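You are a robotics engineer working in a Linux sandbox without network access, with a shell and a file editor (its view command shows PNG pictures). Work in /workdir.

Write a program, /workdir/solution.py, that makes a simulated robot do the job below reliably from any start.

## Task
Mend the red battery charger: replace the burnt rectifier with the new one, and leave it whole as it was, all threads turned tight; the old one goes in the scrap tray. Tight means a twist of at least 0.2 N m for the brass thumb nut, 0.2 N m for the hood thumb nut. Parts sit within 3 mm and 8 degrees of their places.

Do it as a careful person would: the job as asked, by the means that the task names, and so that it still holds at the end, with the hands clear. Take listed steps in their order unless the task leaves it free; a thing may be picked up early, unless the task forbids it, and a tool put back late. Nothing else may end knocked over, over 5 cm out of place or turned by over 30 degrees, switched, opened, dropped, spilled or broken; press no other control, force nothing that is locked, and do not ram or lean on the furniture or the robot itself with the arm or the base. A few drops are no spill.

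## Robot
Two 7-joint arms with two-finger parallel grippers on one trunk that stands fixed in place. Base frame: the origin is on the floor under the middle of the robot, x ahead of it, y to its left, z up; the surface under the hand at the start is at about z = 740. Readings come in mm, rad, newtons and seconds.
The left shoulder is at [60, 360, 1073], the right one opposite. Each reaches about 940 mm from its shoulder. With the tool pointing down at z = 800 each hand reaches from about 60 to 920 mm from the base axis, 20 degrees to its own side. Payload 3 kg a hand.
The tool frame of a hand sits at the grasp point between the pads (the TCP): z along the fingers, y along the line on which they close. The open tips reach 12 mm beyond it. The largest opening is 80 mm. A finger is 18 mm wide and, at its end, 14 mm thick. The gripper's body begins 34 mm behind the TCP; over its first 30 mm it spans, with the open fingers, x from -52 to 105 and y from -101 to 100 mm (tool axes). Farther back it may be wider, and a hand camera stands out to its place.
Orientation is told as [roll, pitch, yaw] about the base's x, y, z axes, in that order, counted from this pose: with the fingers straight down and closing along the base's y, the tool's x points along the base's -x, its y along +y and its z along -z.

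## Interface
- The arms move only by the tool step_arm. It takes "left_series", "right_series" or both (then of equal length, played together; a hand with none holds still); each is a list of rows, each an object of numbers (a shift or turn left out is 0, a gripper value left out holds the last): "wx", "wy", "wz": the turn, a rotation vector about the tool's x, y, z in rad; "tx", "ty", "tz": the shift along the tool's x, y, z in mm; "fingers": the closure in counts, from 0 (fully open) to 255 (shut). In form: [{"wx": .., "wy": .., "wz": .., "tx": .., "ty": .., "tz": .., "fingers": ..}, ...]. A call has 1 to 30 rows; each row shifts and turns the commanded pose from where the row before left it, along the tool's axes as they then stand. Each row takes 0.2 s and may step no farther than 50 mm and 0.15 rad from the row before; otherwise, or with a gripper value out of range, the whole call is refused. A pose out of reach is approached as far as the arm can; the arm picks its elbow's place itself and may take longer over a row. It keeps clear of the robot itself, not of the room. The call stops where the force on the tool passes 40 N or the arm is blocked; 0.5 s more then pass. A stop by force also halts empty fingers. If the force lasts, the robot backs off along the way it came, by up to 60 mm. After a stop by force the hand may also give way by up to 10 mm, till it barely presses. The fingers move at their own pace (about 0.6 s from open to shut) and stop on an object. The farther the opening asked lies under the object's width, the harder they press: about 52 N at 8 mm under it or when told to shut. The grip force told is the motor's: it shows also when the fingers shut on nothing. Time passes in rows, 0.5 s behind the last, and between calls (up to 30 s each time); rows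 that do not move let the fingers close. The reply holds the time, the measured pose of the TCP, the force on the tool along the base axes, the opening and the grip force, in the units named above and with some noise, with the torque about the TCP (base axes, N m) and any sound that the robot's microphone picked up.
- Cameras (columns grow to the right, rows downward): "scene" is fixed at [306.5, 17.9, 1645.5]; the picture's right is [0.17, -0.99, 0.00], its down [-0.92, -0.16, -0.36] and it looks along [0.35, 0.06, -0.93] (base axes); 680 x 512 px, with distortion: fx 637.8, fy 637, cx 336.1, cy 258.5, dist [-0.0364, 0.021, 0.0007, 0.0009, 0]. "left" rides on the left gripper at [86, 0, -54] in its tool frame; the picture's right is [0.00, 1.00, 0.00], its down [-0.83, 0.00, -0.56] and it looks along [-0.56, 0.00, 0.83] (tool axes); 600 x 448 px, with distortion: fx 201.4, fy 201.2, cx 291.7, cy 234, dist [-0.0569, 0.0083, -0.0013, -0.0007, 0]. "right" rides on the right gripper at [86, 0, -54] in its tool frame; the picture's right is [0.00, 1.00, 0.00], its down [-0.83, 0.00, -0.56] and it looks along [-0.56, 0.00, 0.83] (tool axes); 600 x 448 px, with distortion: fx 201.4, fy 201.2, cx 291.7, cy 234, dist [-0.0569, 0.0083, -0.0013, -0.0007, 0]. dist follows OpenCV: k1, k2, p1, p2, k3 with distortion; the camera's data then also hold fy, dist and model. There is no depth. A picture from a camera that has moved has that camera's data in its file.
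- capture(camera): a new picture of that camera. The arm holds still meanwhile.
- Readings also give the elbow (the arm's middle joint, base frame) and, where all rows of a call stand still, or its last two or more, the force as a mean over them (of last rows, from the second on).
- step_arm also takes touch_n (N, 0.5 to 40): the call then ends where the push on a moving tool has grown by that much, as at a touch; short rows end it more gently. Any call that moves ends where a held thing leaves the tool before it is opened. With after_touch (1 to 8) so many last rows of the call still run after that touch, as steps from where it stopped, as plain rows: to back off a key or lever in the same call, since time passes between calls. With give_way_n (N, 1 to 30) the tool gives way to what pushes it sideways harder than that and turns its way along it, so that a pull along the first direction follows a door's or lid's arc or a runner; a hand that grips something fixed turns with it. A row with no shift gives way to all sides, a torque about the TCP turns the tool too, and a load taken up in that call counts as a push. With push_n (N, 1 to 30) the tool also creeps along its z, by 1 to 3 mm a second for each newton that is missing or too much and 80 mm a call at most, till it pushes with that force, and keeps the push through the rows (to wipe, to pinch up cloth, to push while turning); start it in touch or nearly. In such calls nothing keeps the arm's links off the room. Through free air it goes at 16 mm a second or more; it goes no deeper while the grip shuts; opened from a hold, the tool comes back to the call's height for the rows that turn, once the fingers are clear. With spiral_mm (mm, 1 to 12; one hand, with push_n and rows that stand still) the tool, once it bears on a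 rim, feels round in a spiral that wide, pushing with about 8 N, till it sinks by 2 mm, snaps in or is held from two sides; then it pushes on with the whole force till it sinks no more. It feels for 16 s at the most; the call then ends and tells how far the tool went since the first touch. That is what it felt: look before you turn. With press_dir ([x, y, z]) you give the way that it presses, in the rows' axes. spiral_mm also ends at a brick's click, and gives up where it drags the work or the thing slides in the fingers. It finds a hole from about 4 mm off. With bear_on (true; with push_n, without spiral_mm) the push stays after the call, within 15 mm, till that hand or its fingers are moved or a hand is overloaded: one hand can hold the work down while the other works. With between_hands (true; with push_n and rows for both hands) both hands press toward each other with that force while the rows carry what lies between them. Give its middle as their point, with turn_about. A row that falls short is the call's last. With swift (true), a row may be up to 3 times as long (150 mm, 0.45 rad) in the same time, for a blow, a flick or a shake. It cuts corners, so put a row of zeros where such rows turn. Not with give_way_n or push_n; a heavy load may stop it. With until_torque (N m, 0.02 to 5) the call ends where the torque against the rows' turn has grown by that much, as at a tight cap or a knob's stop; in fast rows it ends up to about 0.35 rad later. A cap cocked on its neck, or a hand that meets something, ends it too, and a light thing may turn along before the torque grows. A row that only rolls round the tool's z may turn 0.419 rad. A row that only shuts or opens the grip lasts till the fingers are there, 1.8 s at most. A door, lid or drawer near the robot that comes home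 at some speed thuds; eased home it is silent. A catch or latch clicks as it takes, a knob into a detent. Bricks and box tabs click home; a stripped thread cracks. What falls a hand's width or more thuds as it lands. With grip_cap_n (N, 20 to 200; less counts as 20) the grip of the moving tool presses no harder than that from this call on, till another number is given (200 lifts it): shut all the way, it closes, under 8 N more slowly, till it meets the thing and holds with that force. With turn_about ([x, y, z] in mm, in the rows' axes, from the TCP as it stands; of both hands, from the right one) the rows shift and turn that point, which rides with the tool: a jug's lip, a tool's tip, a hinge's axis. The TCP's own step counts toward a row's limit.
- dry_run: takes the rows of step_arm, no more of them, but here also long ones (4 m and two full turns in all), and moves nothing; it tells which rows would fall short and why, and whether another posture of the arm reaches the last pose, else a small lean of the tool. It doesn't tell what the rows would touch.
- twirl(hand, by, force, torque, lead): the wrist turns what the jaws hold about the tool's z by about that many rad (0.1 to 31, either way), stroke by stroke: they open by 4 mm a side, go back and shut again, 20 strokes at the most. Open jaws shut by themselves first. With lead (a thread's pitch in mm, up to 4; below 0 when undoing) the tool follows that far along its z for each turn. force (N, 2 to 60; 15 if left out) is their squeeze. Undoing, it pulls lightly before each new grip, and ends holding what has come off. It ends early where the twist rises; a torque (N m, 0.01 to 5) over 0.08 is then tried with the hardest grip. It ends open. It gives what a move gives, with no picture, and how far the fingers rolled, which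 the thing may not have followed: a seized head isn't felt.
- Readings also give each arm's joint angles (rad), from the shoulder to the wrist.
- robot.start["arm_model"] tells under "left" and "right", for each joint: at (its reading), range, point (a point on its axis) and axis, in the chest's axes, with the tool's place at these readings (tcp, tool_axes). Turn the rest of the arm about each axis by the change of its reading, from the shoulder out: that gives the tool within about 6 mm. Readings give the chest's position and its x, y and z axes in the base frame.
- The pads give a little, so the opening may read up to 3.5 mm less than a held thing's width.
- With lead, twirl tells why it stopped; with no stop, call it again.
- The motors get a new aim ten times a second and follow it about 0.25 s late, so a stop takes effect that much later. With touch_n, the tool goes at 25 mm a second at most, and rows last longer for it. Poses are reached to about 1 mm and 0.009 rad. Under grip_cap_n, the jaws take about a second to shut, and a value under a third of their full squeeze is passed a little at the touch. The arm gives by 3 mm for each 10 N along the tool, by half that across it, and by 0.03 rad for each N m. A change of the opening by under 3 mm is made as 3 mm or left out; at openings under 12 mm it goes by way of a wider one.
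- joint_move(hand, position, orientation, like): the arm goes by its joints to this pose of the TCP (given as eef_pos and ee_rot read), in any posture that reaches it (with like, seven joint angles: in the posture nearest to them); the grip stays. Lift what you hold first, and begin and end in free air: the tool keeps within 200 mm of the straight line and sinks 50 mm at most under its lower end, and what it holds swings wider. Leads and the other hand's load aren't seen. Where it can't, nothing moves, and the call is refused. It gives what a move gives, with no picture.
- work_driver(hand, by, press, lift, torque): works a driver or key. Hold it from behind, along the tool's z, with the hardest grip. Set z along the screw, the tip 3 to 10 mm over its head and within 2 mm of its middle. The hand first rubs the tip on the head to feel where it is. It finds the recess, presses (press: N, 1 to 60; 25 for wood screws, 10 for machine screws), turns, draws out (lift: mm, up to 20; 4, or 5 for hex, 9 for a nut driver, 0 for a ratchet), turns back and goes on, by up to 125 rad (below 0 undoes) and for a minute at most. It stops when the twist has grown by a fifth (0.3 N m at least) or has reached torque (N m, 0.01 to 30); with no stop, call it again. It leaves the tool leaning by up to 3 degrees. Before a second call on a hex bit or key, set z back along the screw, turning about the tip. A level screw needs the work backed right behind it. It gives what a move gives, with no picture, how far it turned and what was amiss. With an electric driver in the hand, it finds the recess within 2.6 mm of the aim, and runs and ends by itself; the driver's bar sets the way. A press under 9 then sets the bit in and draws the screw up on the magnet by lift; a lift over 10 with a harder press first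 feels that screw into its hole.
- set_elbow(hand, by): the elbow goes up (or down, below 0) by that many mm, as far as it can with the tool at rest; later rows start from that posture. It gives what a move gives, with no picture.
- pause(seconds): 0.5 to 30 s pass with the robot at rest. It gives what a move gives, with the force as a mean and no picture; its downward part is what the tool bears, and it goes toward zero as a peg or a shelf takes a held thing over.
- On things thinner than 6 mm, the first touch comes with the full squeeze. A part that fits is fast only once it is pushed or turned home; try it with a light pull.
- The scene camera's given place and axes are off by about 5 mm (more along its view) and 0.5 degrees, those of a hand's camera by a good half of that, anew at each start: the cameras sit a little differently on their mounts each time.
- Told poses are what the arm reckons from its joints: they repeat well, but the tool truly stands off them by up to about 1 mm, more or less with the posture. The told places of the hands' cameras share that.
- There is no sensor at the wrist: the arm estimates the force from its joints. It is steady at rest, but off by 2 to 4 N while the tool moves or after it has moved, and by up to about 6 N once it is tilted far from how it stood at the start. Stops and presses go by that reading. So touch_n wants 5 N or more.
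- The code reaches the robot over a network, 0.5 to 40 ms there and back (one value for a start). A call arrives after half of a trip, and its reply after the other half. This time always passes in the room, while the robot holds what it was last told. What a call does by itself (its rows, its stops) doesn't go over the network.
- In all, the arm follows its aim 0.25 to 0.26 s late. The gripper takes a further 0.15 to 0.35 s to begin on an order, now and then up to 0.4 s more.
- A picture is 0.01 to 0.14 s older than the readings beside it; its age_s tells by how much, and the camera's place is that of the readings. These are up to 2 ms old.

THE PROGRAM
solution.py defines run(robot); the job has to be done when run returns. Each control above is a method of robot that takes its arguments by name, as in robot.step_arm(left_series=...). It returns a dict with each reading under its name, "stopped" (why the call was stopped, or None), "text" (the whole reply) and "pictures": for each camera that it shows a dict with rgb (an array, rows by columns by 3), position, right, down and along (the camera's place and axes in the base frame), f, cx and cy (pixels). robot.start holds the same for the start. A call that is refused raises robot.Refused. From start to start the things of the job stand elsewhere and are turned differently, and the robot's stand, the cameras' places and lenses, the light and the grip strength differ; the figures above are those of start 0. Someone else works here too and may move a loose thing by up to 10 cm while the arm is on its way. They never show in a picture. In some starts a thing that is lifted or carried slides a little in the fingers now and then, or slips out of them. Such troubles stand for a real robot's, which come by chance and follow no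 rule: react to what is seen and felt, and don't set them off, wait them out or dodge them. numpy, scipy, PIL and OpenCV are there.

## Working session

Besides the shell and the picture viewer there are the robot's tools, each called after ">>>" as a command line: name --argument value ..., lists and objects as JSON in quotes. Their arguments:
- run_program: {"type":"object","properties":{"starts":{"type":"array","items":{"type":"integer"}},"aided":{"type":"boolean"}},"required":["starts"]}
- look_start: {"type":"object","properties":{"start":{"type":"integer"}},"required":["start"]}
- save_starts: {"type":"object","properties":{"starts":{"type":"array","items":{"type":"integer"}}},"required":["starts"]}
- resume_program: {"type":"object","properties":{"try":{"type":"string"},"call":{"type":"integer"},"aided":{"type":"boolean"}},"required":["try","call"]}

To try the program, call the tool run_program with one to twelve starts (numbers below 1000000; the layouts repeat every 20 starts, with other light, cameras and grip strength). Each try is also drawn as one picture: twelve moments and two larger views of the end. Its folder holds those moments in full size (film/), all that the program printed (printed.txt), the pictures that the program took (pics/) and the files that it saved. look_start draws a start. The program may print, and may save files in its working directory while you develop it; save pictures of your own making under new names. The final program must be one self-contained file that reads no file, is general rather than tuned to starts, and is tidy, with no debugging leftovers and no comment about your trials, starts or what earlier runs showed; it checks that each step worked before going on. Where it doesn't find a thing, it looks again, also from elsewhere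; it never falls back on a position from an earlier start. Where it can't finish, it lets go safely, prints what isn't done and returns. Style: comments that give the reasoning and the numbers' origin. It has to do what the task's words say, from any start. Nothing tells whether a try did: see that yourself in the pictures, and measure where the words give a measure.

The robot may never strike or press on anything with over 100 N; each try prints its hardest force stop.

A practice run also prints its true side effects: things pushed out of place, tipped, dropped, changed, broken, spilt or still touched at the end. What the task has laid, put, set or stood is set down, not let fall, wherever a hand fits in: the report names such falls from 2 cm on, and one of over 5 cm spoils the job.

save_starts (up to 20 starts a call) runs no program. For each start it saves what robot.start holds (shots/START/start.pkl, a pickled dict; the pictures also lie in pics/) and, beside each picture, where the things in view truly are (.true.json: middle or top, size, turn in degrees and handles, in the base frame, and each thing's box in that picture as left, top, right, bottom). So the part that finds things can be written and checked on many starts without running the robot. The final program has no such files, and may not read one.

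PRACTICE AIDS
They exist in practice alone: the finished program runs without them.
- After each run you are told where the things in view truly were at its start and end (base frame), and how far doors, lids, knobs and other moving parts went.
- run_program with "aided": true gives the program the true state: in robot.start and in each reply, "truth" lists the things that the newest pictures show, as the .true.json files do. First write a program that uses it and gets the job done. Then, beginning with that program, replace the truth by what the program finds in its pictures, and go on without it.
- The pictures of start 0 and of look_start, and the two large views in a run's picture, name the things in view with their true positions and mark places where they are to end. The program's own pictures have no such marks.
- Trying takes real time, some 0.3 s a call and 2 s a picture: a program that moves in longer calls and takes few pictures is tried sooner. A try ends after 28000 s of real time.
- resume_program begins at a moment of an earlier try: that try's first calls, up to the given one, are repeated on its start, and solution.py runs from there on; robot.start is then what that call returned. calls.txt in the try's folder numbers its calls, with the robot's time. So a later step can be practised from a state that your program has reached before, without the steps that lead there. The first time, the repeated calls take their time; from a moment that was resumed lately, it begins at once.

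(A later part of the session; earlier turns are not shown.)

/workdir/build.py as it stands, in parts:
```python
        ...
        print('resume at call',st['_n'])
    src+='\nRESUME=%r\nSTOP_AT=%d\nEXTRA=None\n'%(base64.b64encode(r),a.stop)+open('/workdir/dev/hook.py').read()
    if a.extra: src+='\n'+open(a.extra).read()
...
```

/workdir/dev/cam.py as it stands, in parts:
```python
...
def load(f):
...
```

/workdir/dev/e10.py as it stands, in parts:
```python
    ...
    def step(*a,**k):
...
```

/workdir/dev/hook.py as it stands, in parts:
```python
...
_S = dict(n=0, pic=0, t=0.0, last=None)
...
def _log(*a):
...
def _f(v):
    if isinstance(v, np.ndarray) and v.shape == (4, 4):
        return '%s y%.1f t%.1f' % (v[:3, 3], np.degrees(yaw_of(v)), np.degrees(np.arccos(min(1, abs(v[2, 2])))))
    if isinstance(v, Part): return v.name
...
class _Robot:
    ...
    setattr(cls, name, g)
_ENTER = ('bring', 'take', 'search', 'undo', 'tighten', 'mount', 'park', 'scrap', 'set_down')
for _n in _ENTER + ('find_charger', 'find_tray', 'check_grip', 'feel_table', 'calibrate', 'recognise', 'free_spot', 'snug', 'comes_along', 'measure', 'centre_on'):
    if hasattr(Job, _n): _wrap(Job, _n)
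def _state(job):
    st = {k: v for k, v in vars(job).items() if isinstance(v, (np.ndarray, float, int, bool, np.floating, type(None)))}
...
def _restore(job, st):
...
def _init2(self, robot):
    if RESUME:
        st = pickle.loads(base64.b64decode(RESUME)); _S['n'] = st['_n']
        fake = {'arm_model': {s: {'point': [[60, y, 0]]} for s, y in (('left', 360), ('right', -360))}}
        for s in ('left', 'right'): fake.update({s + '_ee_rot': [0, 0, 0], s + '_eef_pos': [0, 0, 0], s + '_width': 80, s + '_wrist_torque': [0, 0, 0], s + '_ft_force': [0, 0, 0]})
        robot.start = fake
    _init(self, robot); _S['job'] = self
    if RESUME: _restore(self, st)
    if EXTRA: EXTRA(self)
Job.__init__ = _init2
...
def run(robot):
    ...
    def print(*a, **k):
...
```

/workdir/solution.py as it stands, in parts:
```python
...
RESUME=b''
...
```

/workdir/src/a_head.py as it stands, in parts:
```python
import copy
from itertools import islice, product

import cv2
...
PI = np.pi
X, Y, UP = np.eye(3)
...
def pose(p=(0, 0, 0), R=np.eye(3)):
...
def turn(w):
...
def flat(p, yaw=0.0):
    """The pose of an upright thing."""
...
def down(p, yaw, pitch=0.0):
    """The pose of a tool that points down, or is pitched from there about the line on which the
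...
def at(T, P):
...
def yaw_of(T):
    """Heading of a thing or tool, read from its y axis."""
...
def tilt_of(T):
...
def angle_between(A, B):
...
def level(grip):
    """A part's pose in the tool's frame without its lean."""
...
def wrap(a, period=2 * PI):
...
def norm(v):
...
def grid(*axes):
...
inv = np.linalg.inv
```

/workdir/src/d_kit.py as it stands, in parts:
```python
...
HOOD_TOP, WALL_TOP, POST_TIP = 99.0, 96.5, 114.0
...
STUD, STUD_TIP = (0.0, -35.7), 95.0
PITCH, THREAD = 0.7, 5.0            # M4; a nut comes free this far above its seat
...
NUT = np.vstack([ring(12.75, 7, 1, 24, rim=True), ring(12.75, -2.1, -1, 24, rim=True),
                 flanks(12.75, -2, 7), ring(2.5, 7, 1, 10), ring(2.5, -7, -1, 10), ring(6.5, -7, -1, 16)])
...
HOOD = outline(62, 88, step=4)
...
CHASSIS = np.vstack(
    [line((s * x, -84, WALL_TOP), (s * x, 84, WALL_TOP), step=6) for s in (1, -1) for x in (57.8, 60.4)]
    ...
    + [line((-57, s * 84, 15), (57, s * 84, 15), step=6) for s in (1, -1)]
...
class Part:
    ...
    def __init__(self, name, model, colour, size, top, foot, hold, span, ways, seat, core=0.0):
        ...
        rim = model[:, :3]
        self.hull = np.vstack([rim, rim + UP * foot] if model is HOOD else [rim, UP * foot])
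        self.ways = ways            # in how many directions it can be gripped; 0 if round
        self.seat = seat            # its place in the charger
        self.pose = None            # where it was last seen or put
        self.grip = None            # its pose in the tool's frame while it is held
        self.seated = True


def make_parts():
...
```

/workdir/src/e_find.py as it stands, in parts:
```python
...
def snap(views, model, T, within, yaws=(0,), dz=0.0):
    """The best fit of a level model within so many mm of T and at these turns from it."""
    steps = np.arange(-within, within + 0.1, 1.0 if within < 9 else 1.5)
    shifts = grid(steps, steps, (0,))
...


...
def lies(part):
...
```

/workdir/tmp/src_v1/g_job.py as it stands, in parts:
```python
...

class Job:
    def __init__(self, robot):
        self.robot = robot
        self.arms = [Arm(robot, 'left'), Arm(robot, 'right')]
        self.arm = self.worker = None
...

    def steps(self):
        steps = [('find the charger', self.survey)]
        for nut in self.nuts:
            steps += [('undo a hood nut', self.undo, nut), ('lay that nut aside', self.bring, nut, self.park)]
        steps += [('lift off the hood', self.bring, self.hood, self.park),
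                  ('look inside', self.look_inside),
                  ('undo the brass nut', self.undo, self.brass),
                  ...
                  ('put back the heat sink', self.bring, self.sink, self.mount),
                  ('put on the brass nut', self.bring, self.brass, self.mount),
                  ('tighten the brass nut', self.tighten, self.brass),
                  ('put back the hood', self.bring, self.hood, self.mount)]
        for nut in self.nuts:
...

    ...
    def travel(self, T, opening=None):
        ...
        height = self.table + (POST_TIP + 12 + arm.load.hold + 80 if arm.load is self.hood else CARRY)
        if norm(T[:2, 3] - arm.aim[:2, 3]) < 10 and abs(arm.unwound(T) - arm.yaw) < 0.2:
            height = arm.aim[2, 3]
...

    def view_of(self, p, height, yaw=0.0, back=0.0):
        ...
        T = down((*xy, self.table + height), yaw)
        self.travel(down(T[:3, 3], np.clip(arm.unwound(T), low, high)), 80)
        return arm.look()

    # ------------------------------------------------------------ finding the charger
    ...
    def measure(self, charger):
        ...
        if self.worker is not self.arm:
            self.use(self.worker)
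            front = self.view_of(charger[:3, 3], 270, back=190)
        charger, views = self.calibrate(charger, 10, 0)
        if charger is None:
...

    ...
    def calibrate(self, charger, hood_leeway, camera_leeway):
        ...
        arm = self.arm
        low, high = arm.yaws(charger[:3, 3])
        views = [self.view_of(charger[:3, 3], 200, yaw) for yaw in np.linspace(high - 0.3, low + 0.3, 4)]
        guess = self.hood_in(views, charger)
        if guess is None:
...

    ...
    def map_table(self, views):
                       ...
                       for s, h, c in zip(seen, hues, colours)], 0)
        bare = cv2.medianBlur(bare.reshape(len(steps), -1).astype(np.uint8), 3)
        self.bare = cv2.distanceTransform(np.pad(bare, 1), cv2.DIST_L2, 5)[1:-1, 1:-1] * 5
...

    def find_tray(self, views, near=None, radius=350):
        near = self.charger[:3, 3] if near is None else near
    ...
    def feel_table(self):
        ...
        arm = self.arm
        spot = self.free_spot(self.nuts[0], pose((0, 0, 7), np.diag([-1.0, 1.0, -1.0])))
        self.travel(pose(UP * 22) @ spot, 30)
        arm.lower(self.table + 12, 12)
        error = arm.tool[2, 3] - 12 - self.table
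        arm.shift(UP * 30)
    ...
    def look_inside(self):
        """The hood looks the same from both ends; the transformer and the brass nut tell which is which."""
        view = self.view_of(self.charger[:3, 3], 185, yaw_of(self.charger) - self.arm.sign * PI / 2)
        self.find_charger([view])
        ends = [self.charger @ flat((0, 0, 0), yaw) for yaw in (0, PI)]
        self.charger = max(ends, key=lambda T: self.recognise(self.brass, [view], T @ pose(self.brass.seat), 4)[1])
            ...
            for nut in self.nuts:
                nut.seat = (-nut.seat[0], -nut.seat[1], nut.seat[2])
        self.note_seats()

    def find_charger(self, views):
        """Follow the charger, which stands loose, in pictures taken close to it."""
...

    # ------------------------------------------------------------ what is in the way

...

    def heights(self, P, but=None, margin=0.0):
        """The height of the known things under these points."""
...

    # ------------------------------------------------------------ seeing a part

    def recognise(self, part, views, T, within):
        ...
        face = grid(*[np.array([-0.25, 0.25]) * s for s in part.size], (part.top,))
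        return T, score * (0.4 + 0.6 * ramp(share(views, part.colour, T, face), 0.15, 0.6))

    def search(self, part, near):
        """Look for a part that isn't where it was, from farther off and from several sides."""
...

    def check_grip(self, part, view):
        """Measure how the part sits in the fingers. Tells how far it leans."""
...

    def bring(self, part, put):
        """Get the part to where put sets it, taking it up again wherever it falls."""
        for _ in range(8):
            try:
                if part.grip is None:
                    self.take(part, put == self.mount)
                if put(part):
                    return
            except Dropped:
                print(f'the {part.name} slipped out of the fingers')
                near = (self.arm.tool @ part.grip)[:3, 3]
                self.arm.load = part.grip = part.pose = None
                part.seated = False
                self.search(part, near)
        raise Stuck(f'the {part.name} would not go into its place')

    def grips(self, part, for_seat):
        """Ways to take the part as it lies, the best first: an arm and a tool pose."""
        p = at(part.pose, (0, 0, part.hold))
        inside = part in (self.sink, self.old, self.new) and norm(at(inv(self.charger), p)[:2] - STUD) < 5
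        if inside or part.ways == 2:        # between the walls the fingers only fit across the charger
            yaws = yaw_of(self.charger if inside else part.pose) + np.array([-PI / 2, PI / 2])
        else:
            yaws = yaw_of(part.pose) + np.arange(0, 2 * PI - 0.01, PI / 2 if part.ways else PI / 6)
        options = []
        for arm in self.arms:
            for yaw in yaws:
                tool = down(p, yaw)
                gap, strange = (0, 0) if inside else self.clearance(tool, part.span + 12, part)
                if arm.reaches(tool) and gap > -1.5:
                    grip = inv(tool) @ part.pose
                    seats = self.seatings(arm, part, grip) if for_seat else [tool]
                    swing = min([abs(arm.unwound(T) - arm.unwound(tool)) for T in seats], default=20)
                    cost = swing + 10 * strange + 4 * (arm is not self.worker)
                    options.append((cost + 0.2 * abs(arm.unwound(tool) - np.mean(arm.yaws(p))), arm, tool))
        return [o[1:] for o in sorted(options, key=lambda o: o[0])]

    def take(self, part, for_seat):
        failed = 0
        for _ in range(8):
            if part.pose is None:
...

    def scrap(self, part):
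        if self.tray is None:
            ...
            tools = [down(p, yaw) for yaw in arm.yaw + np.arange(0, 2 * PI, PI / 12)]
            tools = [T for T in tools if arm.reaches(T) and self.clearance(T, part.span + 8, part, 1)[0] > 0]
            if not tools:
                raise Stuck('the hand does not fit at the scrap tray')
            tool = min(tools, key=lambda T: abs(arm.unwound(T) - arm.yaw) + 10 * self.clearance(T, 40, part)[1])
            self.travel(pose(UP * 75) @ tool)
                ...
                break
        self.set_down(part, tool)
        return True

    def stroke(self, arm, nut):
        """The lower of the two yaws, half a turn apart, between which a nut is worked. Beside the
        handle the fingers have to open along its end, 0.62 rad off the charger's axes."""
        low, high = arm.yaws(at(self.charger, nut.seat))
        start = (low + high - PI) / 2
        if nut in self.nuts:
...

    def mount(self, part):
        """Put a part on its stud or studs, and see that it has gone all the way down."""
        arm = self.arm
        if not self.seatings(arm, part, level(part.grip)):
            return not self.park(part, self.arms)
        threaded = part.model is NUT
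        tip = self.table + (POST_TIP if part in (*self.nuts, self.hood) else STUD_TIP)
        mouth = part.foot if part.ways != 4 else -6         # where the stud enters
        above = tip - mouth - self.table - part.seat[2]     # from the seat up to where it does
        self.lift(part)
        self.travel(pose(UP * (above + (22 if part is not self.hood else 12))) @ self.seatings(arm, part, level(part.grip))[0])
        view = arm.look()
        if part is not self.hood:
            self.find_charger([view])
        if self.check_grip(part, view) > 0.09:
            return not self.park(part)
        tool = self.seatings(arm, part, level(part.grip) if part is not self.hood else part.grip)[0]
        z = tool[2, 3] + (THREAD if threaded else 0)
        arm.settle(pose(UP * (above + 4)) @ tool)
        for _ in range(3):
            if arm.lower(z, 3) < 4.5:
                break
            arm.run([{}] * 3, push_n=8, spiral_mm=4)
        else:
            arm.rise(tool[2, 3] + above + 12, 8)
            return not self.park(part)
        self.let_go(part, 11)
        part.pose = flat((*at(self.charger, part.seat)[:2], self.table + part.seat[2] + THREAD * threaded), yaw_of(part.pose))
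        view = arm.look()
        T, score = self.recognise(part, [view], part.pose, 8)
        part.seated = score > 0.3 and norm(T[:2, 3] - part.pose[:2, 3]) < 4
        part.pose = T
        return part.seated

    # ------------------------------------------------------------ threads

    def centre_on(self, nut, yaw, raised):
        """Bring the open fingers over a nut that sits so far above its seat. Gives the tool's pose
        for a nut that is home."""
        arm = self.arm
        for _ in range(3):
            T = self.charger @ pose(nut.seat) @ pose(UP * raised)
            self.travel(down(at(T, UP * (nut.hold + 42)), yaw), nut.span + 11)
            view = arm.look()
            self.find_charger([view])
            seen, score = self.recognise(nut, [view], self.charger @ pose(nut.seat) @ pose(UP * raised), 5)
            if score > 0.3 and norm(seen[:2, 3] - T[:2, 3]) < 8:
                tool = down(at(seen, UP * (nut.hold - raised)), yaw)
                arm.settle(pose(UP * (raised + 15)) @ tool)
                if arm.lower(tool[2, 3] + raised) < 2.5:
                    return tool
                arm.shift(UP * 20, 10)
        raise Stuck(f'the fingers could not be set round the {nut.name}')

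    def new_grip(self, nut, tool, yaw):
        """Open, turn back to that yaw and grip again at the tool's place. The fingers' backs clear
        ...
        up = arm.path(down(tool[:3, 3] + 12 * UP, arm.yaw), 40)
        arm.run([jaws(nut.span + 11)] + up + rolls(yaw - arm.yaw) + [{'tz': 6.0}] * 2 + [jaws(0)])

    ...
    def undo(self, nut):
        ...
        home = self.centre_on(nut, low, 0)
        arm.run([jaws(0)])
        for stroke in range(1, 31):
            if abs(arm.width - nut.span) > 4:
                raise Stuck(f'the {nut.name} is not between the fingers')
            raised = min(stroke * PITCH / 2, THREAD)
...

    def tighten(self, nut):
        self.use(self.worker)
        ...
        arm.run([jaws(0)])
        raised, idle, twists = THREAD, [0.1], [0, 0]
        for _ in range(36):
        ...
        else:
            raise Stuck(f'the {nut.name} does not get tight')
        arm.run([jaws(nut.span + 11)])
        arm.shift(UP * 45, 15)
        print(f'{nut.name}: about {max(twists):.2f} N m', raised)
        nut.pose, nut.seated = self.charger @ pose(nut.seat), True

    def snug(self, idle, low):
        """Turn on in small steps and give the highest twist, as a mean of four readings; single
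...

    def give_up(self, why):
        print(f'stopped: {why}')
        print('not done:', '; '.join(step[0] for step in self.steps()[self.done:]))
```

```bash
cd /workdir && python - <<'E'
s=open('src/g_job.py').read()
def cut(a,b,new):
    global s
    i=s.index(a); j=s.index(b,i) if b else len(s)
    s=s[:i]+new+s[j:]
def rep(a,b):
    global s
    assert s.count(a)==1,(a,s.count(a)); s=s.replace(a,b)
rep("""slip


class Job""","""slip
GENTLE, FIRM = 25, 200  # N of grip: a light part that slips out of a hard grip is shot away
SEEN = 0.28             # fits of the right thing score 0.35 to 0.8, fits to bare clutter under 0.25
PITCHES = np.radians([-28, -20, -10, 0, 15, 30, 40, 46, 52])    # beyond these the hand meets the table


class Job""")
rep("""                  ('put on the brass nut', self.bring, self.brass, self.mount),
                  ('tighten the brass nut', self.tighten, self.brass),
""","""                  ('screw the brass nut tight', self.fasten, self.brass),
""")
rep("""        for nut in self.nuts:
            steps += [('put on a hood nut', self.bring, nut, self.mount), ('tighten that nut', self.tighten, nut)]
        return steps
""","""        return steps + [('screw a hood nut tight', self.fasten, nut) for nut in self.nuts]
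""")
rep("if norm(T[:2, 3] - arm.aim[:2, 3]) < 10 and abs(arm.unwound(T) - arm.yaw) < 0.2:","if norm(T[:2, 3] - arm.aim[:2, 3]) < 10 and angle_between(T, arm.aim) < 0.2:")
rep("""np.clip(arm.unwound(T), low, high)), 80)
        return arm.look()
""","""np.clip(arm.unwound(T), low, high)), None if arm.load else 80)
        return arm.look()

    def views_round(self, p, height, back=0.0):
        \"\"\"Pictures of a point from four sides.\"\"\"
        low, high = self.arm.yaws(p)
        yaws = np.linspace(low + 0.3, high - 0.3, 4)
        return [self.view_of(p, height, yaw, back) for yaw in (yaws if self.arm.yaw < yaws.mean() else yaws[::-1])]
""")
rep("""        low, high = arm.yaws(charger[:3, 3])
        views = [self.view_of(charger[:3, 3], 200, yaw) for yaw in np.linspace(high - 0.3, low + 0.3, 4)]
""","""        views = self.views_round(charger[:3, 3], 200)
""")
cut("        bare = cv2.medianBlur","    def find_tray","""        self.bare = cv2.medianBlur(bare.reshape(len(steps), -1).astype(np.uint8), 3)

""")
rep("""        spot = self.free_spot(self.nuts[0], pose((0, 0, 7), np.diag([-1.0, 1.0, -1.0])))
        self.travel(pose(UP * 22) @ spot, 30)
        arm.lower(self.table + 12, 12)
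""","""        spot = self.free_spot(self.nuts[0], down(UP * 7, 0))
        self.travel(pose(UP * 10) @ spot, 30)
        arm.shift(UP * -24, 2, touch_n=TOUCH)
""")
cut("    def find_charger(","    # ------------------------------------------------------------ what is in the way",'''    def find_charger(self, views, far=False):
        """Follow the charger, which stands loose: near its last place, or as far as it may have been moved."""
        model = CHASSIS if not self.hood.seated else moved(HOOD, pose(self.hood.seat))
        turns = np.arange(-0.2, 0.21, 0.025)
        for within, yaws in [(3, (-0.01, 0.01)), (25, turns)] + [(110, turns)] * far:
            T, score = snap(views, model, self.charger, within, yaws)
            if score > 0.36:
                self.charger = T
                self.note_seats()
                return True
        return False

    def refind_charger(self):
        if not self.find_charger(self.views_round(self.charger[:3, 3], 210)[::2], far=True):
            raise Stuck('the charger is no longer where it was')

    def approach(self, T, opening=None):
        """Go to a pose over the charger and take a picture, which brings the charger's pose up to date."""
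        self.travel(T, opening)
        view = self.arm.look()
        if not self.find_charger([view]):
            over = inv(self.charger) @ T
            self.refind_charger()
            self.travel(self.charger @ over, opening)
            view = self.arm.look()
        return view

''')
rep("""        view = self.view_of(self.charger[:3, 3], 185, yaw_of(self.charger) - self.arm.sign * PI / 2)
        self.find_charger([view])
""","""        self.use(self.worker)
        view = self.approach(self.charger @ down(UP * 185, -self.arm.sign * PI / 2), 80)
""")
cut("    def heights(","    # ------------------------------------------------------------ seeing a part",'''    def ground(self, but=None, margin=0.0):
        return Ground(self.board[:3, 3], self.bare, self.blocks(but), margin)

    def free_spots(self, part, grip, start, pitch=0.0, arms=None, room=0):
        """Tool poses that put the part on bare table and leave the hand free to open: those nearest
        to start come first, unless they have less than the wanted room round them."""
        ground, tool = self.ground(part, 10), down((0, 0, 0), 0, pitch)
        height = -min(at(tool @ grip, part.hull)[:, 2].min(), at(tool, FINGER)[:, 2].min())
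        steps = np.arange(-440, 441, 10.0)
        P = grid(steps, steps, (height,)) + self.board[:3, 3]
        P = P[(ground.room(P) > min(part.size) / 2 + 22) & (P[:, 0] < self.charger[0, 3])]
        for arm in arms or [self.arm]:
            P = P[norm(P[:, :2] - arm.shoulder) < REACH - 50]
        if part is self.hood:               # the tray and the new rectifier have to stay within reach of the fingers
            for T in (self.tray, self.new.pose):
                P = P if T is None else P[norm(P[:, :2] - T[:2, 3]) > 205]
        rim = grid(*[np.linspace(-s / 2 - 15, s / 2 + 15, s // 10 + 5) for s in part.size], (0,))
        for p in P[np.argsort(norm(P[:, :2] - start[:2, 3]) + 4 * np.maximum(room - ground.room(P), 0))]:
            for quarters in (0,) if part is self.hood else (0, 1, -1, 2):
                tool = down(p, yaw_of(start) + quarters * PI / 2, pitch)
                if self.arm.reaches(tool) and ground.room(at(tool @ grip, rim)).min() > 0:
                    gap, unknown = ground.clearance(tool, part.span + 20)
                    if gap > -1 and unknown < 0.02:
                        yield tool

    def free_spot(self, part, grip, arms=None):
        for tool in self.free_spots(part, grip, self.arm.aim, 0.0, arms):
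            return tool
        raise Stuck(f'there is no room on the table for the {part.name}')

''')
rep("score * (0.4 + 0.6 * ramp(","score * (0.6 + 0.4 * ramp(")
cut("    def search(","    def check_grip",'''    def floors(self, part, ground, near, radius):
        """Points on which a lost part may lie: on top of the known things, or part way down a stud."""
        steps = np.arange(-radius, radius + 0.1, 2.0)
        P = grid(steps, steps, (0,)) + near
        P[:, 2] = ground.height(P)
        tip = POST_TIP if part in self.nuts else STUD_TIP
        down_stud = at(self.charger, grid(part.seat[:1], part.seat[1:2], np.arange(part.seat[2] + part.foot, tip, 2.0)))
        P = np.vstack([P, down_stud])
        return P[norm(P[:, :2] - near[:2]) <= radius]

    def search(self, part, near):
        """Find a part that has fallen or been moved, however it lies: first round the place where it was
        last known to be, then farther off. What is seen from afar has to hold up from close by."""
        part.pose, part.seated, part.checked = None, False, True
        ground, best, wrong = self.ground(part), (None, 0.0), []
        farther = near + 170 * ring(1, 0, n=6)[:, :3]
        for p in [near, *farther[~ground.unknown[ground.cells(farther)]]]:
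            self.use(min(self.arms, key=lambda a: max(norm(p[:2] - a.shoulder), REACH - 90) - (a is self.arm)))
            if part is self.hood:
                found = locate_hood(self.views_round(p, 240), part, p, self.table, yaw_of(self.charger))
                best = max(best, found, key=lambda f: f[1])
            else:
                views = self.views_round(p, CARRY, 30)
                for radius in (20, 125, 125):
                    floors = self.floors(part, ground, p, radius)
                    for q in wrong:
                        floors = floors[norm(floors - q) > 18]
                    T, score = locate(views, part, floors, ground)
                    if score > 0.2 and norm(T[:2, 3] - p[:2]) > 45:
                        T, score = locate(self.views_round(T[:3, 3], CARRY, 30), part,
                                          self.floors(part, ground, T[:3, 3], 10), ground)
                    best = max(best, (T, score), key=lambda f: f[1])
                    if best[1] > 0.42:
                        break
                    wrong += [T[:3, 3]] if score else []
            if best[1] > 0.33:
                break
        if best[1] < 0.25:
            raise Stuck(f'the {part.name} was not found')
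        part.pose = best[0]

    def confirm(self, part):
        """See whether a part that was just let go stands where it was put; if not, find how it lies."""
        meant = part.pose
        T, score = self.recognise(part, [self.arm.look()], meant, 8)
        if score > SEEN:
            part.pose = T
        else:
            self.search(part, meant[:3, 3])
        return tilt_of(part.pose) < 0.1 and norm(part.pose[:3, 3] - meant[:3, 3]) < 4

''')
cut("    def bring(","    def scrap(",'''    def bring(self, part, put):
        """Get the part to where put sets it, taking it up again wherever it falls."""
        misses = 0
        for _ in range(16):
            try:
                if part.grip is None:
                    if part.pose is None:
                        self.search(part, self.charger[:3, 3])
                    options = self.grips(part, put == self.mount)
                    if not options or misses % 4 == 3:
                        misses += not self.rescue(part, misses)
                        continue
                    if not self.take(part, *options[misses // 2 % len(options)]):
                        misses += 1
                        continue
                if put(part):
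                    return
            except Dropped:
                print(f'the {part.name} slipped out of the fingers')
                near = (self.arm.tool @ part.grip)[:3, 3]
                self.arm.load = part.grip = None
                self.arm.run([jaws(part.span + 12)])
                self.search(part, near)
        raise Stuck(f'the {part.name} would not go into its place')

    def grips(self, part, for_seat):
        """Ways to take an upright part from above, the best first: an arm and a tool pose."""
        if tilt_of(part.pose) > (0.7 if part is self.hood else 0.13):
            return []
        frame = part.pose if part is self.hood else flat(part.pose[:3, 3], yaw_of(part.pose))
        inside = part in (self.sink, self.old, self.new) and norm(at(inv(self.charger), frame[:3, 3])[:2] - STUD) < 5
        if inside or part is self.hood:     # between the walls the fingers only fit across the charger
            yaws = np.array([-PI / 2, PI / 2]) + inside * (yaw_of(self.charger) - yaw_of(frame))
        else:
            yaws = np.arange(0, 2 * PI - 0.01, PI / 2 if part.ways else PI / 6)
        options, ground = [], self.ground(part, 3)
        for arm, yaw in product(self.arms, yaws):
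            tool = frame @ down(UP * part.hold, yaw)
            gap, unknown = (0, 0) if inside else ground.clearance(tool, part.span + 12)
            if arm.reaches(tool) and gap > -1.5:
                seats = self.seatings(arm, part, inv(tool) @ frame) if for_seat else [tool]
                swing = min([abs(arm.unwound(T) - arm.unwound(tool)) for T in seats], default=20)
                cost = swing + 20 * unknown + 4 * (arm is not self.worker)
                options.append((cost + 0.2 * abs(arm.unwound(tool) - np.mean(arm.yaws(tool[:3, 3]))), arm, tool))
        return [o[1:] for o in sorted(options, key=lambda o: o[0])]

    def hover(self, part, tool, gap):
        """The tool raised till its fingertips are that far above the part."""
        return pose(UP * (at(part.pose, part.hull)[:, 2].max() + gap - at(tool, FINGER)[:, 2].min())) @ tool

    def take(self, part, arm, tool):
        self.use(arm)
        opening = part.span + (24 if part is self.hood else 12)
        if part.seated:
            view = self.approach(self.hover(part, tool, 34), opening)
        else:
            self.travel(self.hover(part, tool, 34), opening)
            view = arm.look()
        if tilt_of(part.pose) < 0.13:
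            T, score = self.recognise(part, [view], part.pose, 8)
            if score > SEEN:
                tool = down(at(T, UP * part.hold), yaw_of(tool) + wrap(yaw_of(T) - yaw_of(part.pose), PI / 2))
                part.pose = T
            elif not part.checked:
                self.search(part, part.pose[:3, 3])
                return False
        return self.close_on(part, tool, opening, part.span, part.span)

    def close_on(self, part, tool, opening, least, most):
        """Go down round the part and grip it; it has to prove as wide as it should be."""
        arm = self.arm
        part.checked = False
        arm.settle(self.hover(part, tool, 4))
        if arm.lower(tool[2, 3]) < 3:
            arm.grip(least, FIRM if part is self.hood else GENTLE)
            if least - 4 < arm.width < most + 4:
                self.hold(part)
                return True
            arm.run([jaws(opening)])
        arm.shift(UP * 45, 10)
        return False

    def odd_grips(self, part):
        """Ways to take a small part however it lies, each with the pitch at which to set it down again.
        Pitching turns the part by up to 80 degrees, from which it settles on its next face; so the
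        best ways stand it up from its side, or lay it on its side from its back."""
        axes, core = part.pose[:3, :3], at(part.pose, UP * part.core)
        hull = at(part.pose, part.hull) - core
        square = min(axes.T[:2], key=lambda a: abs(a[2])) if part.ways else axes[:, 2]
        ground, options = self.ground(part, 2), []
        for yaw in np.arctan2(square[1], square[0]) + np.arange(24) * PI / 12:
            across = turn(UP * yaw) @ Y
            cosines, side = np.abs(across @ axes), hull @ across
            askew = np.arccos(min(1, max(*cosines, 0 if part.ways else norm(cosines[:2]))))
            middle = core + across * (side.max() + side.min()) / 2
            for pitch, x, z, spare in product(PITCHES, (0, 3, -3, 6, -6), (2, 6, 9, 11), (12, 7)):
                tool = down(middle, yaw, pitch) @ pose((-x, 0, -z))
                opening = np.ptp(side) + spare
                gap, unknown = ground.clearance(tool, opening)
                if gap < 0.7:
                    continue
                grip = inv(tool) @ part.pose
                cost = 2 / min(9 - abs(x), 12 - z) + 2 * askew + 0.3 * abs(pitch) + 20 * unknown + 4 / spare + 0.4 / gap
                ends = []
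                for end in PITCHES if askew < 0.12 else [pitch]:    # an askew part turns as the fingers shut
                    T = down((0, 0, 0), 0, end)
                    fall = at(T @ grip, part.hull)[:, 2].min() - at(T, hand_points(opening))[:, 2].min()
                    face, lean = round(tilt_of(T @ grip) / (PI / 2)), abs(wrap(tilt_of(T @ grip), PI / 2))
                    ends.append((4 * face + 3 * lean + 20 * max(lean - 0.33, 0) + 0.7 * max(fall + 1, 0), end))
                options.append((cost + min(ends)[0], tool, opening, min(ends)[1]))
        return sorted(options, key=lambda o: o[0])

    def rescue(self, part, skip):
        """Take a part that has fallen over or lies in a corner, and put it on the open table, turned as
        far toward upright as the hand can. Ways that were tried in vain are skipped."""
        options = [] if part is self.hood else self.odd_grips(part)
        different = {(round(yaw_of(tool), 2), round(tool[2, 2], 2)): (tool, *rest) for _, tool, *rest in options[::-1]}
        ways = [different[k] for k in dict.fromkeys((round(yaw_of(o[1]), 2), round(o[1][2, 2], 2)) for o in options)]
        for (tool, opening, end), arm in product(ways[skip:] + ways[:skip], (self.arm, self.other())):
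            if not arm.reaches(tool):
                continue
            self.use(arm)
            grip = inv(tool) @ part.pose
            spots = islice(self.free_spots(part, grip, tool, end, room=100), 4)
            spot = next((T for T in spots if arm.could_visit([tool, T], self.table + CARRY)), None)
            if spot is None:
                continue
            self.travel(self.hover(part, tool, 30), opening)
            T, score = fit([arm.look()], part.model, part.pose, [1.5, 1.5, 0, 0, 0, 0.03])
            if score > SEEN:
                part.pose, tool = T, T @ inv(grip)
            if not self.close_on(part, tool, opening, 10, opening - 5):
                self.search(part, part.pose[:3, 3])
                return False
            self.set_down(part, spot)
            self.search(part, part.pose[:3, 3])
            return True
        raise Stuck(f'the {part.name} lies where the fingers cannot get at it')

    def hold(self, part):
        part.grip = inv(self.arm.tool) @ part.pose
        part.grip[1, 3] = 0                 # the fingers centre it
        self.arm.load = part

    def lift(self, part):
        """Draw the part straight up, gently while it is on its stud or pins."""
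        if part.pose is not None:
            part.pose, part.seated = None, False
            self.arm.shift(UP * 18, 6, grip_cap_n=FIRM if part is self.hood else GENTLE)

    def let_go(self, part):
        arm = self.arm
        part.pose, part.grip, arm.load = arm.tool @ part.grip, None, None
        arm.run([jaws(arm.width + 12)])
        arm.shift(UP * 45, 15)

    def set_down(self, part, tool):
        """Lower the part till it stands; a slide in the fingers makes that come early."""
        self.lift(part)
        self.travel(pose(UP * 25) @ tool)
        if self.arm.lower(tool[2, 3], 6) > 20:
            raise Stuck(f'something is in the way of the {part.name}')
        z = (tool @ part.grip)[2, 3]
        self.let_go(part)
        part.pose = flat((*part.pose[:2, 3], z), yaw_of(part.pose))

    def park(self, part, arms=None):
        self.set_down(part, self.free_spot(part, level(part.grip), arms))
        self.confirm(part)
        return True

''')
rep("""            tools = [T for T in tools if arm.reaches(T) and self.clearance(T, part.span + 8, part, 1)[0] > 0]
""","""            ground = self.ground(part, 1)
            tools = [T for T in tools if arm.reaches(T) and ground.clearance(T, part.span + 10)[0] > 0]
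""")
rep("10 * self.clearance(T, 40, part)[1])","20 * ground.clearance(T, 44)[1])")
rep("""        self.set_down(part, tool)
        return True

    def stroke""","""        self.set_down(part, tool)
        self.confirm(part)
        return self.in_tray(part)

    def in_tray(self, part):
        return np.all(np.abs(at(inv(self.tray), part.pose[:3, 3]) + 8 * UP) < (30, 40, 12))

    def stroke""")
cut("    def mount(","    # ------------------------------------------------------------ threads",'''    def mount(self, part):
        """Put a part on its stud or studs, and feel and see that it has gone all the way down."""
        arm = self.arm
        if not self.seatings(arm, part, level(part.grip)):
            return not self.park(part, self.arms)
        rest = part.seat[2] + THREAD * (part.model is NUT)  # a nut stays on the start of its thread
        tip = POST_TIP if part in (*self.nuts, self.hood) else STUD_TIP
        mouth = part.foot if part.ways != 4 else -6         # where the stud enters
        above = tip - mouth - part.seat[2]                  # from the seat up to where it does
        self.lift(part)
        tool = self.seatings(arm, part, level(part.grip))[0]
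        if part is self.hood:                               # it hides the chassis
            self.travel(pose(UP * (above + 12)) @ tool)
            view = arm.look()
        else:
            view = self.approach(pose(UP * (above + 22)) @ tool)
        leans = self.check_grip(part, view) > 0.09
        tools = self.seatings(arm, part, level(part.grip) if part is not self.hood else part.grip)
        if leans or not tools:
            return not self.park(part, self.arms)
        z = tools[0][2, 3] + rest - part.seat[2]
        arm.settle(pose(UP * (above + 4)) @ tools[0])
        for _ in range(3):
            left = arm.lower(z, 6)
            if left < 4.5:
                break
            arm.run([{}] * 3, push_n=8, spiral_mm=4)
        if not -4 < left < 4.5:
            arm.rise(tools[0][2, 3] + above + 12, 8)
            self.park(part)
            self.refind_charger()
            return False
        self.let_go(part)
        seat = self.charger @ pose((*part.seat[:2], rest))
        part.pose = flat(seat[:3, 3], yaw_of(part.pose))
        part.seated = self.confirm(part) and (not part.ways or angle_between(part.pose, seat) < 0.14)
        return part.seated

''')
cut("    def centre_on(","    def new_grip",'''    def centre_on(self, nut, yaw, raised):
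        """Bring the open fingers round a nut that sits so far above its seat, and shut them. Gives the
        tool's pose for a nut that is home, or None if the nut isn't there."""
        arm = self.arm
        for _ in range(3):
            view = self.approach(down(at(self.charger, nut.seat + UP * (raised + nut.hold + 42)), yaw), nut.span + 11)
            T = self.charger @ pose(nut.seat + UP * raised)
            seen, score = self.recognise(nut, [view], T, 5)
            tool = down(at(seen if score > SEEN else T, UP * (nut.hold - raised)), yaw)
            arm.settle(pose(UP * (raised + 15)) @ tool)
            if arm.lower(tool[2, 3] + raised) < 2.5:
                arm.grip(nut.span, FIRM)
                if abs(arm.width - nut.span) < 4:
                    return tool
                arm.run([jaws(nut.span + 11)])
            arm.shift(UP * 20, 10)
        return None

''')
rep("[{'tz': 6.0}] * 2 + [jaws(0)])","[{'tz': 6.0}] * 2 + [jaws(arm.empty)])")
rep("""        arm.run([jaws(0)])
        for stroke in range(1, 31):
            if abs(arm.width - nut.span) > 4:
""","""        for stroke in range(1, 31):
            if home is None or abs(arm.width - nut.span) > 4:
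""")
cut("    def tighten(","        raised, idle","""    def fasten(self, nut):
        for _ in range(3):
            self.bring(nut, self.mount)
            raised = self.tighten(nut)
            if raised is None:
                self.search(nut, at(self.charger, nut.seat))
            elif raised < THREAD / 2:
                nut.pose, nut.seated = self.charger @ pose(nut.seat), True
                return
            else:                           # tight too soon: it has jammed
                self.undo(nut)
        raise Stuck(f'the {nut.name} does not get tight on its seat')

    def tighten(self, nut):
        \"\"\"Screw a nut down till it is tight. Gives how much of the thread was left by the count of
        turns, or None if it did not get tight.\"\"\"
        self.use(self.worker)
        arm = self.arm
        low = self.stroke(arm, nut)
        home = self.centre_on(nut, low + PI, THREAD)
        if home is None:
            return None
""")
rep("""        else:
            raise Stuck(f'the {nut.name} does not get tight')
        arm.run([jaws(nut.span + 11)])
        arm.shift(UP * 45, 15)
        print(f'{nut.name}: about {max(twists):.2f} N m', raised)
        nut.pose, nut.seated = self.charger @ pose(nut.seat), True
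""","""        else:
            raised = None
        arm.run([jaws(nut.span + 11)])
        arm.shift(UP * 45, 15)
        print(f'{nut.name}: turned with up to {max(twists):.2f} N m')
        return raised
""")
cut("    def give_up(",None,'''    def give_up(self, why):
        """Set down what is in the hand, let go and get clear."""
        print(f'stopped: {why}')
        print('not done:', '; '.join(step[0] for step in self.steps()[self.done:]))
        arm = self.arm
        if arm is None:
            return
        troubles = (Stuck, Dropped, self.robot.Refused)
        with suppress(*troubles):
            if arm.load:
                self.set_down(arm.load, self.free_spot(arm.load, level(arm.load.grip)))
        with suppress(*troubles):
            if arm.load:                    # no way to a free spot: down on whatever is below
                arm.lower(self.table + 12)
        arm.load = None
        with suppress(*troubles):
            arm.run([jaws(arm.width + 11)])
            self.rest(arm)
''')
open('src/g_job.py','w').write(s)
s=open('src/a_head.py').read(); s=s.replace("import copy\n","import copy\nfrom contextlib import suppress\n"); open('src/a_head.py','w').write(s)
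s=open('src/d_kit.py').read()
rep("self.seat = seat            # its place in the charger","self.seat = np.array(seat, float)       # its place in the charger")
rep("[rim, rim + UP * foot] if model is HOOD","[rim, rim + UP * foot, UP * 34] if model is HOOD")
rep("        self.seated = True\n","        self.seated = True\n        self.checked = False        # its pose comes fresh from a search from all sides\n")
open('src/d_kit.py','w').write(s)
s=open('src/g_job.py').read()
rep("nut.seat = (-nut.seat[0], -nut.seat[1], nut.seat[2])","nut.seat = nut.seat * [-1, -1, 1]")
open('src/g_job.py','w').write(s)
s=open('src/e_find.py').read()
rep("1.0 if within < 9 else 1.5)","1.0 if within < 9 else 1.5 if within < 50 else 2.5)")
open('src/e_find.py','w').write(s)
s=open('dev/hook.py').read()
rep("_ENTER = ('bring', 'take',","_ENTER = ('bring', 'rescue', 'refind_charger', 'take',")
rep("'measure', 'centre_on')","'measure', 'centre_on', 'confirm', 'close_on')")
rep("_ft_force': [0, 0, 0]})","_ft_force': [0, 0, 0], s + '_joint angles': [0] * 7})")
rep("    if RESUME: _restore(self, st)\n","""    if RESUME:
        _restore(self, st)
        if self.bare is not None and self.bare.dtype != np.uint8: self.bare = (self.bare > 0).astype(np.uint8)
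        for p in self.parts: p.seat = np.array(p.seat, float)
""")
rep("def _state(job):","""def _wrapf(name):
    fn = globals()[name]
    def g(*a):
        t0 = time.time(); r = fn(*a); _log('<', name, _f(r), 'views', len(a[0]), '%.0f s' % (time.time() - t0))
        for x in (_S['last'].get('truth') or []):
            if a[1].name.split()[0] in x['name'] and a[1].name.split()[-1] in x['name'] and 'centre' in x and (x['tilt'] or 'hood' not in x['name'] or r[0] is None or norm(r[0][:2, 3] - x['centre'][:2]) < 30): _log('    truth', x['name'], x['centre'], x['yaw'] + 90, x['tilt'])
        return r
    globals()[name] = g
_wrapf('locate'); _wrapf('locate_hood')
def _state(job):""")
rep("np.degrees(np.arccos(min(1, abs(v[2, 2])))))","np.degrees(tilt_of(v)))")
open('dev/hook.py','w').write(s)
E
cat > dev/x2.py <<'E'
def _x(job):
    job.use(job.arms[1])
    for part in (job.nuts[0], job.sink, job.new, job.brass):
        # turn it over twice by dead reckoning, with pictures
        for k in range(2):
            arm=job.arm
            core=at(part.pose,UP*part.core); ground=job.ground(part,2)
            best=None
            yaws=yaw_of(part.pose)+np.arange(4)*PI/2 if part.ways else np.arange(12)*PI/6
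            if k: yaws=[yaw_of(job.last)]
            for yaw,x,z in product(yaws,(0,3,6),(2,6,9)):
                tool=down(core,yaw,np.radians(-28))@pose((-x,0,-z))
                gap,unk=ground.clearance(tool,part.span+12)
                grip=inv(tool)@part.pose; T=down((0,0,0),0,np.radians(52))
                fall=at(T@grip,part.hull)[:,2].min()-at(T,hand_points(40))[:,2].min()
                c=2/min(9-abs(x),12-z)+.7*max(fall+1,0)+20*unk+.1*abs(arm.unwound(tool)-.5)
                if gap>.7 and arm.reaches(tool) and (best is None or c<best[0]): best=(c,tool,grip,x,z,fall)
            if best is None: print('no way',part.name); break
            c,tool,grip,x,z,fall=best
            print(part.name,k,'x z fall',x,z,round(fall,1))
            spot=next(T for T in islice(job.free_spots(part,grip,tool,np.radians(52),room=100),40) if arm.could_visit([tool,T],job.table+CARRY))
            job.travel(job.hover(part,tool,30),part.span+12); arm.look()
            if not job.close_on(part,tool,part.span+12,10,part.span): print('missed'); break
            job.set_down(part,spot); job.last=spot
            p=(spot@grip)[:3,3]; R=turn(UP*yaw_of(spot))@turn(Y*np.radians(10))@turn(-UP*yaw_of(spot))@(spot@grip)[:3,:3]
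            R2=turn(UP*yaw_of(spot))@turn(-Y*np.radians(10))@turn(-UP*yaw_of(spot))@(spot@grip)[:3,:3]
            R=max((R,R2),key=lambda R:tilt_of(R))
            pred=pose((*p[:2],job.table-(part.hull@R[2]).min()),R)
            _log('PRED',_f(pred))
            job.view_of(p,50,yaw_of(spot)+PI/2)
            views=job.views_round(p,CARRY,30)
            g=job.ground(part)
            T,score=locate(views,part,job.floors(part,g,p,20),g)
            part.pose=pred
            if score>.25 and angle_between(T,pred)<9: part.pose=pose(T[:3,3]*[1,1,0]+pred[:3,3]*UP,R)
def EXTRA(job): Job.mend=_x
E
python build.py --ck runs/020_start32/ck11.pkl --extra dev/x2.py
```

```text
resume at call 252
```

>>> resume_program --try "020_start32" --call 252 --aided true

```text
start 32: the program ran to its end; ended at 488 s after 12 calls; force stops 0; side effects: none; picture: runs/022_start32/film.png
truly, at the start (base frame, mm): new rectifier middle [673.0, -115.0, 762.0], turned -90.0 degrees; charger hood middle [623.0, 70.0, 816.0], turned -90.0 degrees; hood thumb nut middle [581.0, 140.0, 846.0], turned -90.0 degrees; hood thumb nut middle [665.0, 0.0, 846.0], turned -90.0 degrees; scrap top [571.0, -115.0, 753.0], turned -90.0 degrees; lead plate pack middle [588.0, -258.0, 803.0], turned -90.0 degrees; charger chassis middle [617.0, 70.0, 801.0], turned -90.0 degrees; lead plate pack middle [588.0, -320.0, 803.0], turned -90.0 degrees; scrap tray middle [571.0, -115.0, 759.0], turned -90.0 degrees; lead plate pack middle [708.0, -258.0, 803.0], turned -90.0 degrees; lead plate pack middle [588.0, -382.0, 803.0], turned -90.0 degrees; repair board middle [623.0, 50.0, 750.0], turned -90.0 degrees; lead plate pack middle [708.0, -320.0, 803.0], turned -90.0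 degrees; plate stand middle [648.0, -320.0, 751.0], turned -90.0 degrees; lead plate pack middle [708.0, -382.0, 803.0], turned -90.0 degrees
truly, at the end (base frame, mm): new rectifier middle [673.0, -116.0, 762.0], turned -90.0 degrees; heat sink middle [455.0, -129.0, 749.0], turned -91.0 degrees; charger hood middle [363.0, 121.0, 797.0], turned -90.0 degrees; brass thumb nut middle [473.0, -80.0, 747.0], turned 76.0 degrees; hood thumb nut middle [463.0, 141.0, 747.0], turned -92.0 degrees; hood thumb nut middle [453.0, 0.0, 747.0], turned 77.0 degrees; burnt rectifier middle [566.0, -115.0, 763.0], turned -90.0 degrees; scrap top [568.0, -115.0, 753.0], turned -90.0 degrees; scrap tray middle [568.0, -115.0, 759.0], turned -90.0 degrees; lead plate pack middle [588.0, -258.0, 803.0], turned -90.0 degrees; lead plate pack middle [588.0, -320.0, 803.0], turned -90.0 degrees; repair board middle [623.0, 49.0, 750.0], turned -90.0 degrees; charger chassis middle [617.0, 69.0, 801.0], turned -90.0 degrees; lead plate pack middle [708.0, -258.0, 803.0], turned -90.0 degrees; lead plate pack middle [588.0, -382.0, 803.0], turned -90.0 degrees; plate stand middle [648.0, -320.0, 751.0], turned -90.0 degrees
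no way hood nut
heat sink 0 x z fall 3 6 -9.2
    ~~~~~~~~~~~~^^^^^^^^^^^
  File "solution.py", line 1541, in g
    r = fn(self, *a, **k)
  File "solution.py", line 1254, in set_down
    self.travel(pose(UP * 25) @ tool)
    ~~~~~~~~~~~^^^^^^^^^^^^^^^^^^^^^^
  File "solution.py", line 776, in travel
    arm.travel(T, height, opening)
    ~~~~~~~~~~^^^^^^^^^^^^^^^^^^^^
  File "solution.py", line 650, in travel
    self.rise(height)
    ~~~~~~~~~^^^^^^^^
  File "solution.py", line 627, in rise
    self.shift(UP * (z - self.aim[2, 3]), step)
    ~~~~~~~~~~^^^^^^^^^^^^^^^^^^^^^^^^^^^^^^^^^
  File "solution.py", line 623, in shift
    return self.go(pose(d) @ self.aim, step, **how)
           ~~~~~~~^^^^^^^^^^^^^^^^^^^^^^^^^^^^^^^^^
  File "solution.py", line 620, in go
    return self.run(self.path(T, step), **how)
           ~~~~~~~~^^^^^^^^^^^^^^^^^^^^^^^^^^^
  File "solution.py", line 594, in run
    raise Dropped
<run_path>.Dropped

steps done 11 real 12 s
```

```bash
cd /workdir && head -22 runs/022_start32/log.txt | cut -c1-330; tail -3 runs/022_start32/calls.txt
```

```text
[ 253  469.9]    . l 8  [569.3, -111.6, 999.8] [0.003, 0.004, -1.574] F [-0.4, -0.5, 1.3] Tz -0.13 w 43.4 q 1.48 0.77 -0.99 1.50 0.66 1.24 -1.18  
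[ 254  474.1]    . l 15  [421.8, 513.5, 1073.1] [-0.009, 0.0, 0.0] F [-1.4, 0.6, -0.9] Tz 0.01 w 43.4 q 1.90 0.66 -2.39 2.52 0.47 1.18 -0.80  
[ 254  474.1] PRINT no way hood nut
[ 254  474.1] PRINT heat sink 0 x z fall 3 6 -9.2
[ 255  474.1]    , dry_run {} None ['every row is in reach'] 
[ 256  476.5]    . r 9  [464.6, -138.9, 951.0] [-0.005, -0.491, 0.52] F [0.7, -2.0, -0.6] Tz 0.1 w 53.9 q 2.48 0.39 -1.78 2.67 1.34 0.26 -1.02  
[ 257  480.0]    . r 15  [465.6, -139.3, 804.3] [-0.001, -0.492, 0.518] F [-0.1, -2.4, 0.1] Tz 0.17 w 53.9 q 1.78 0.72 -1.03 2.49 2.17 0.45 -1.62  
[ 258  480.0] LOOK v0258 new 673,-116,762 y0 t0 | heat sink 463,-138,749 y0 t0 | hood 363,121,797 y0 t0 | brass nut 473,-80,747 y166 t0 | hood nut 463,141,747 y-2 t0 | hood nut 453,0,747 y167 t0 | burnt 566,-115,763 y0 t0 | scrap tray 568,-115,759 y0 t0 | repair board 623,49,750 y0 t0 | chassis 617,69,801 y0 t0
[ 259  481.4]    . r 4  [465.4, -139.3, 778.9] [-0.001, -0.492, 0.52] F [0.0, -2.6, 0.1] Tz 0.22 w 53.9 q 1.74 0.81 -0.98 2.46 2.25 0.50 -1.65  
[ 260  482.1]    . r 1  [464.4, -138.4, 778.6] [-0.002, -0.493, 0.529] F [0.7, -1.7, -0.1] Tz 0.14 w 53.9 q 1.75 0.81 -0.98 2.47 2.25 0.50 -1.66  
[ 261  483.8]    . r 6 {'touch_n': 6} [464.6, -138.8, 756.7] [-0.002, -0.493, 0.529] F [0.8, -2.7, -0.5] Tz 0.24 w 53.9 q 1.72 0.87 -0.94 2.44 2.32 0.53 -1.68  
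[ 262  485.5]    . r 2 {'grip_cap_n': 25} [464.6, -138.9, 756.7] [-0.002, -0.493, 0.529] F [0.8, -2.7, -0.5] Tz 0.23 w 41.6 q 1.72 0.87 -0.94 2.44 2.32 0.53 -1.68  
[ 262  485.5] < close_on heat sink = True 
[ 262  485.5] > set_down heat sink [ 403.6 -199.3  764.1] y-60.0 t128.0
[ 263  486.8]    . r 4 {'grip_cap_n': 25} [464.3, -139.0, 774.3] [-0.002, -0.493, 0.529] F [0.3, -1.7, -2.7] Tz -0.06 w 41.6 q 1.74 0.82 -0.97 2.46 2.27 0.51 -1.67  
[ 264  488.3]    . r 5  [463.9, -138.3, 890.9] [-0.001, -0.487, 0.531] F [-0.1, -2.2, -1.6] Tz 0.01 w 35.7 q 1.96 0.34 -1.24 2.58 1.76 0.19 -1.42 STOP stopped in row 5 (right hand): the held thing left the tool; the commanded pose is now the measured one ['heard: thud']
[ 264  488.3] Traceback (most recent call last):
  File "solution.py", line 1611, in run
    try: _run(_Robot(robot))
         ~~~~^^^^^^^^^^^^^^^
  File "solution.py", line 1485, in run
    job.mend()
262 485.5 s step_arm
263 486.8 s step_arm
264 488.3 s step_arm
```

```bash
cd /workdir && python - <<'E'
s=open('dev/x2.py').read()
s=s.replace("(job.nuts[0], job.sink, job.new, job.brass)","(job.sink, job.nuts[1], job.new, job.brass)")
s=s.replace("            job.set_down(part,spot); job.last=spot\n","""            try: job.set_down(part,spot); job.last=spot
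            except Dropped:
                near=(arm.tool@part.grip)[:3,3]; arm.load=part.grip=None; arm.run([jaws(60)]); job.search(part,near); continue
            k+=1
""")
s=s.replace("        for k in range(2):\n","        k=0\n        while k<2:\n")
s=s.replace("            if score>.25 and angle","            if score>.25 and angle")
s=s.replace("def EXTRA","""        for n in range(4):
            if tilt_of(part.pose)<.1: break
            try: job.rescue(part,0)
            except Dropped:
                near=(job.arm.tool@part.grip)[:3,3]; job.arm.load=part.grip=None; job.arm.run([jaws(60)]); job.search(part,near)
            except Stuck as e: print(e); break
def EXTRA""")
open('dev/x2.py','w').write(s)
E
python build.py --ck runs/020_start32/ck11.pkl --extra dev/x2.py
```

```text
resume at call 252
```

>>> resume_program --try "020_start32" --call 252 --aided true

```text
start 32: the program ran to its end; ended at 1183 s after 528 calls; force stops 0; side effects: none; picture: runs/023_start32/film.png
truly, at the start (base frame, mm): new rectifier middle [673.0, -115.0, 762.0], turned -90.0 degrees; charger hood middle [623.0, 70.0, 816.0], turned -90.0 degrees; hood thumb nut middle [581.0, 140.0, 846.0], turned -90.0 degrees; hood thumb nut middle [665.0, 0.0, 846.0], turned -90.0 degrees; scrap top [571.0, -115.0, 753.0], turned -90.0 degrees; lead plate pack middle [588.0, -258.0, 803.0], turned -90.0 degrees; charger chassis middle [617.0, 70.0, 801.0], turned -90.0 degrees; lead plate pack middle [588.0, -320.0, 803.0], turned -90.0 degrees; scrap tray middle [571.0, -115.0, 759.0], turned -90.0 degrees; lead plate pack middle [708.0, -258.0, 803.0], turned -90.0 degrees; lead plate pack middle [588.0, -382.0, 803.0], turned -90.0 degrees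; repair board middle [623.0, 50.0, 750.0], turned -90.0 degrees; lead plate pack middle [708.0, -320.0, 803.0], turned -90.0 degrees; plate stand middle [648.0, -320.0, 751.0], turned -90.0 degrees; lead plate pack middle [708.0, -382.0, 803.0], turned -90.0 degrees
truly, at the end (base frame, mm): new rectifier middle [432.0, -293.0, 750.0], turned -89.0 degrees; heat sink middle [379.0, -184.0, 749.0], turned -95.0 degrees; charger hood middle [363.0, 121.0, 797.0], turned -90.0 degrees; brass thumb nut middle [464.0, -141.0, 747.0], turned 76.0 degrees; hood thumb nut middle [463.0, 141.0, 747.0], turned -92.0 degrees; hood thumb nut middle [329.0, -297.0, 747.0], turned -95.0 degrees; burnt rectifier middle [566.0, -115.0, 763.0], turned -90.0 degrees; scrap top [568.0, -115.0, 753.0], turned -90.0 degrees; scrap tray middle [568.0, -115.0, 759.0], turned -90.0 degrees; repair board middle [623.0, 49.0, 750.0], turned -90.0 degrees; lead plate pack middle [588.0, -258.0, 803.0], turned -90.0 degrees; charger chassis middle [617.0, 69.0, 801.0], turned -90.0 degrees; lead plate pack middle [588.0, -320.0, 803.0], turned -90.0 degrees; lead plate pack middle [708.0, -258.0, 803.0], turned -90.0 degrees; plate stand middle [648.0, -320.0, 751.0], turned -90.0 degrees; lead plate pack middle [588.0, -382.0, 803.0], turned -90.0 degrees
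heat sink 0 x z fall 3 6 -9.2
heat sink 1 x z fall 0 6 -0.6
hood nut 0 x z fall 0 9 -4.4
hood nut 1 x z fall 0 9 2.3
new rectifier 0 x z fall 6 9 -3.0
new rectifier 1 x z fall 0 9 0.3
brass nut 0 x z fall 0 9 -4.3
missed
steps done 11 real 550 s
```

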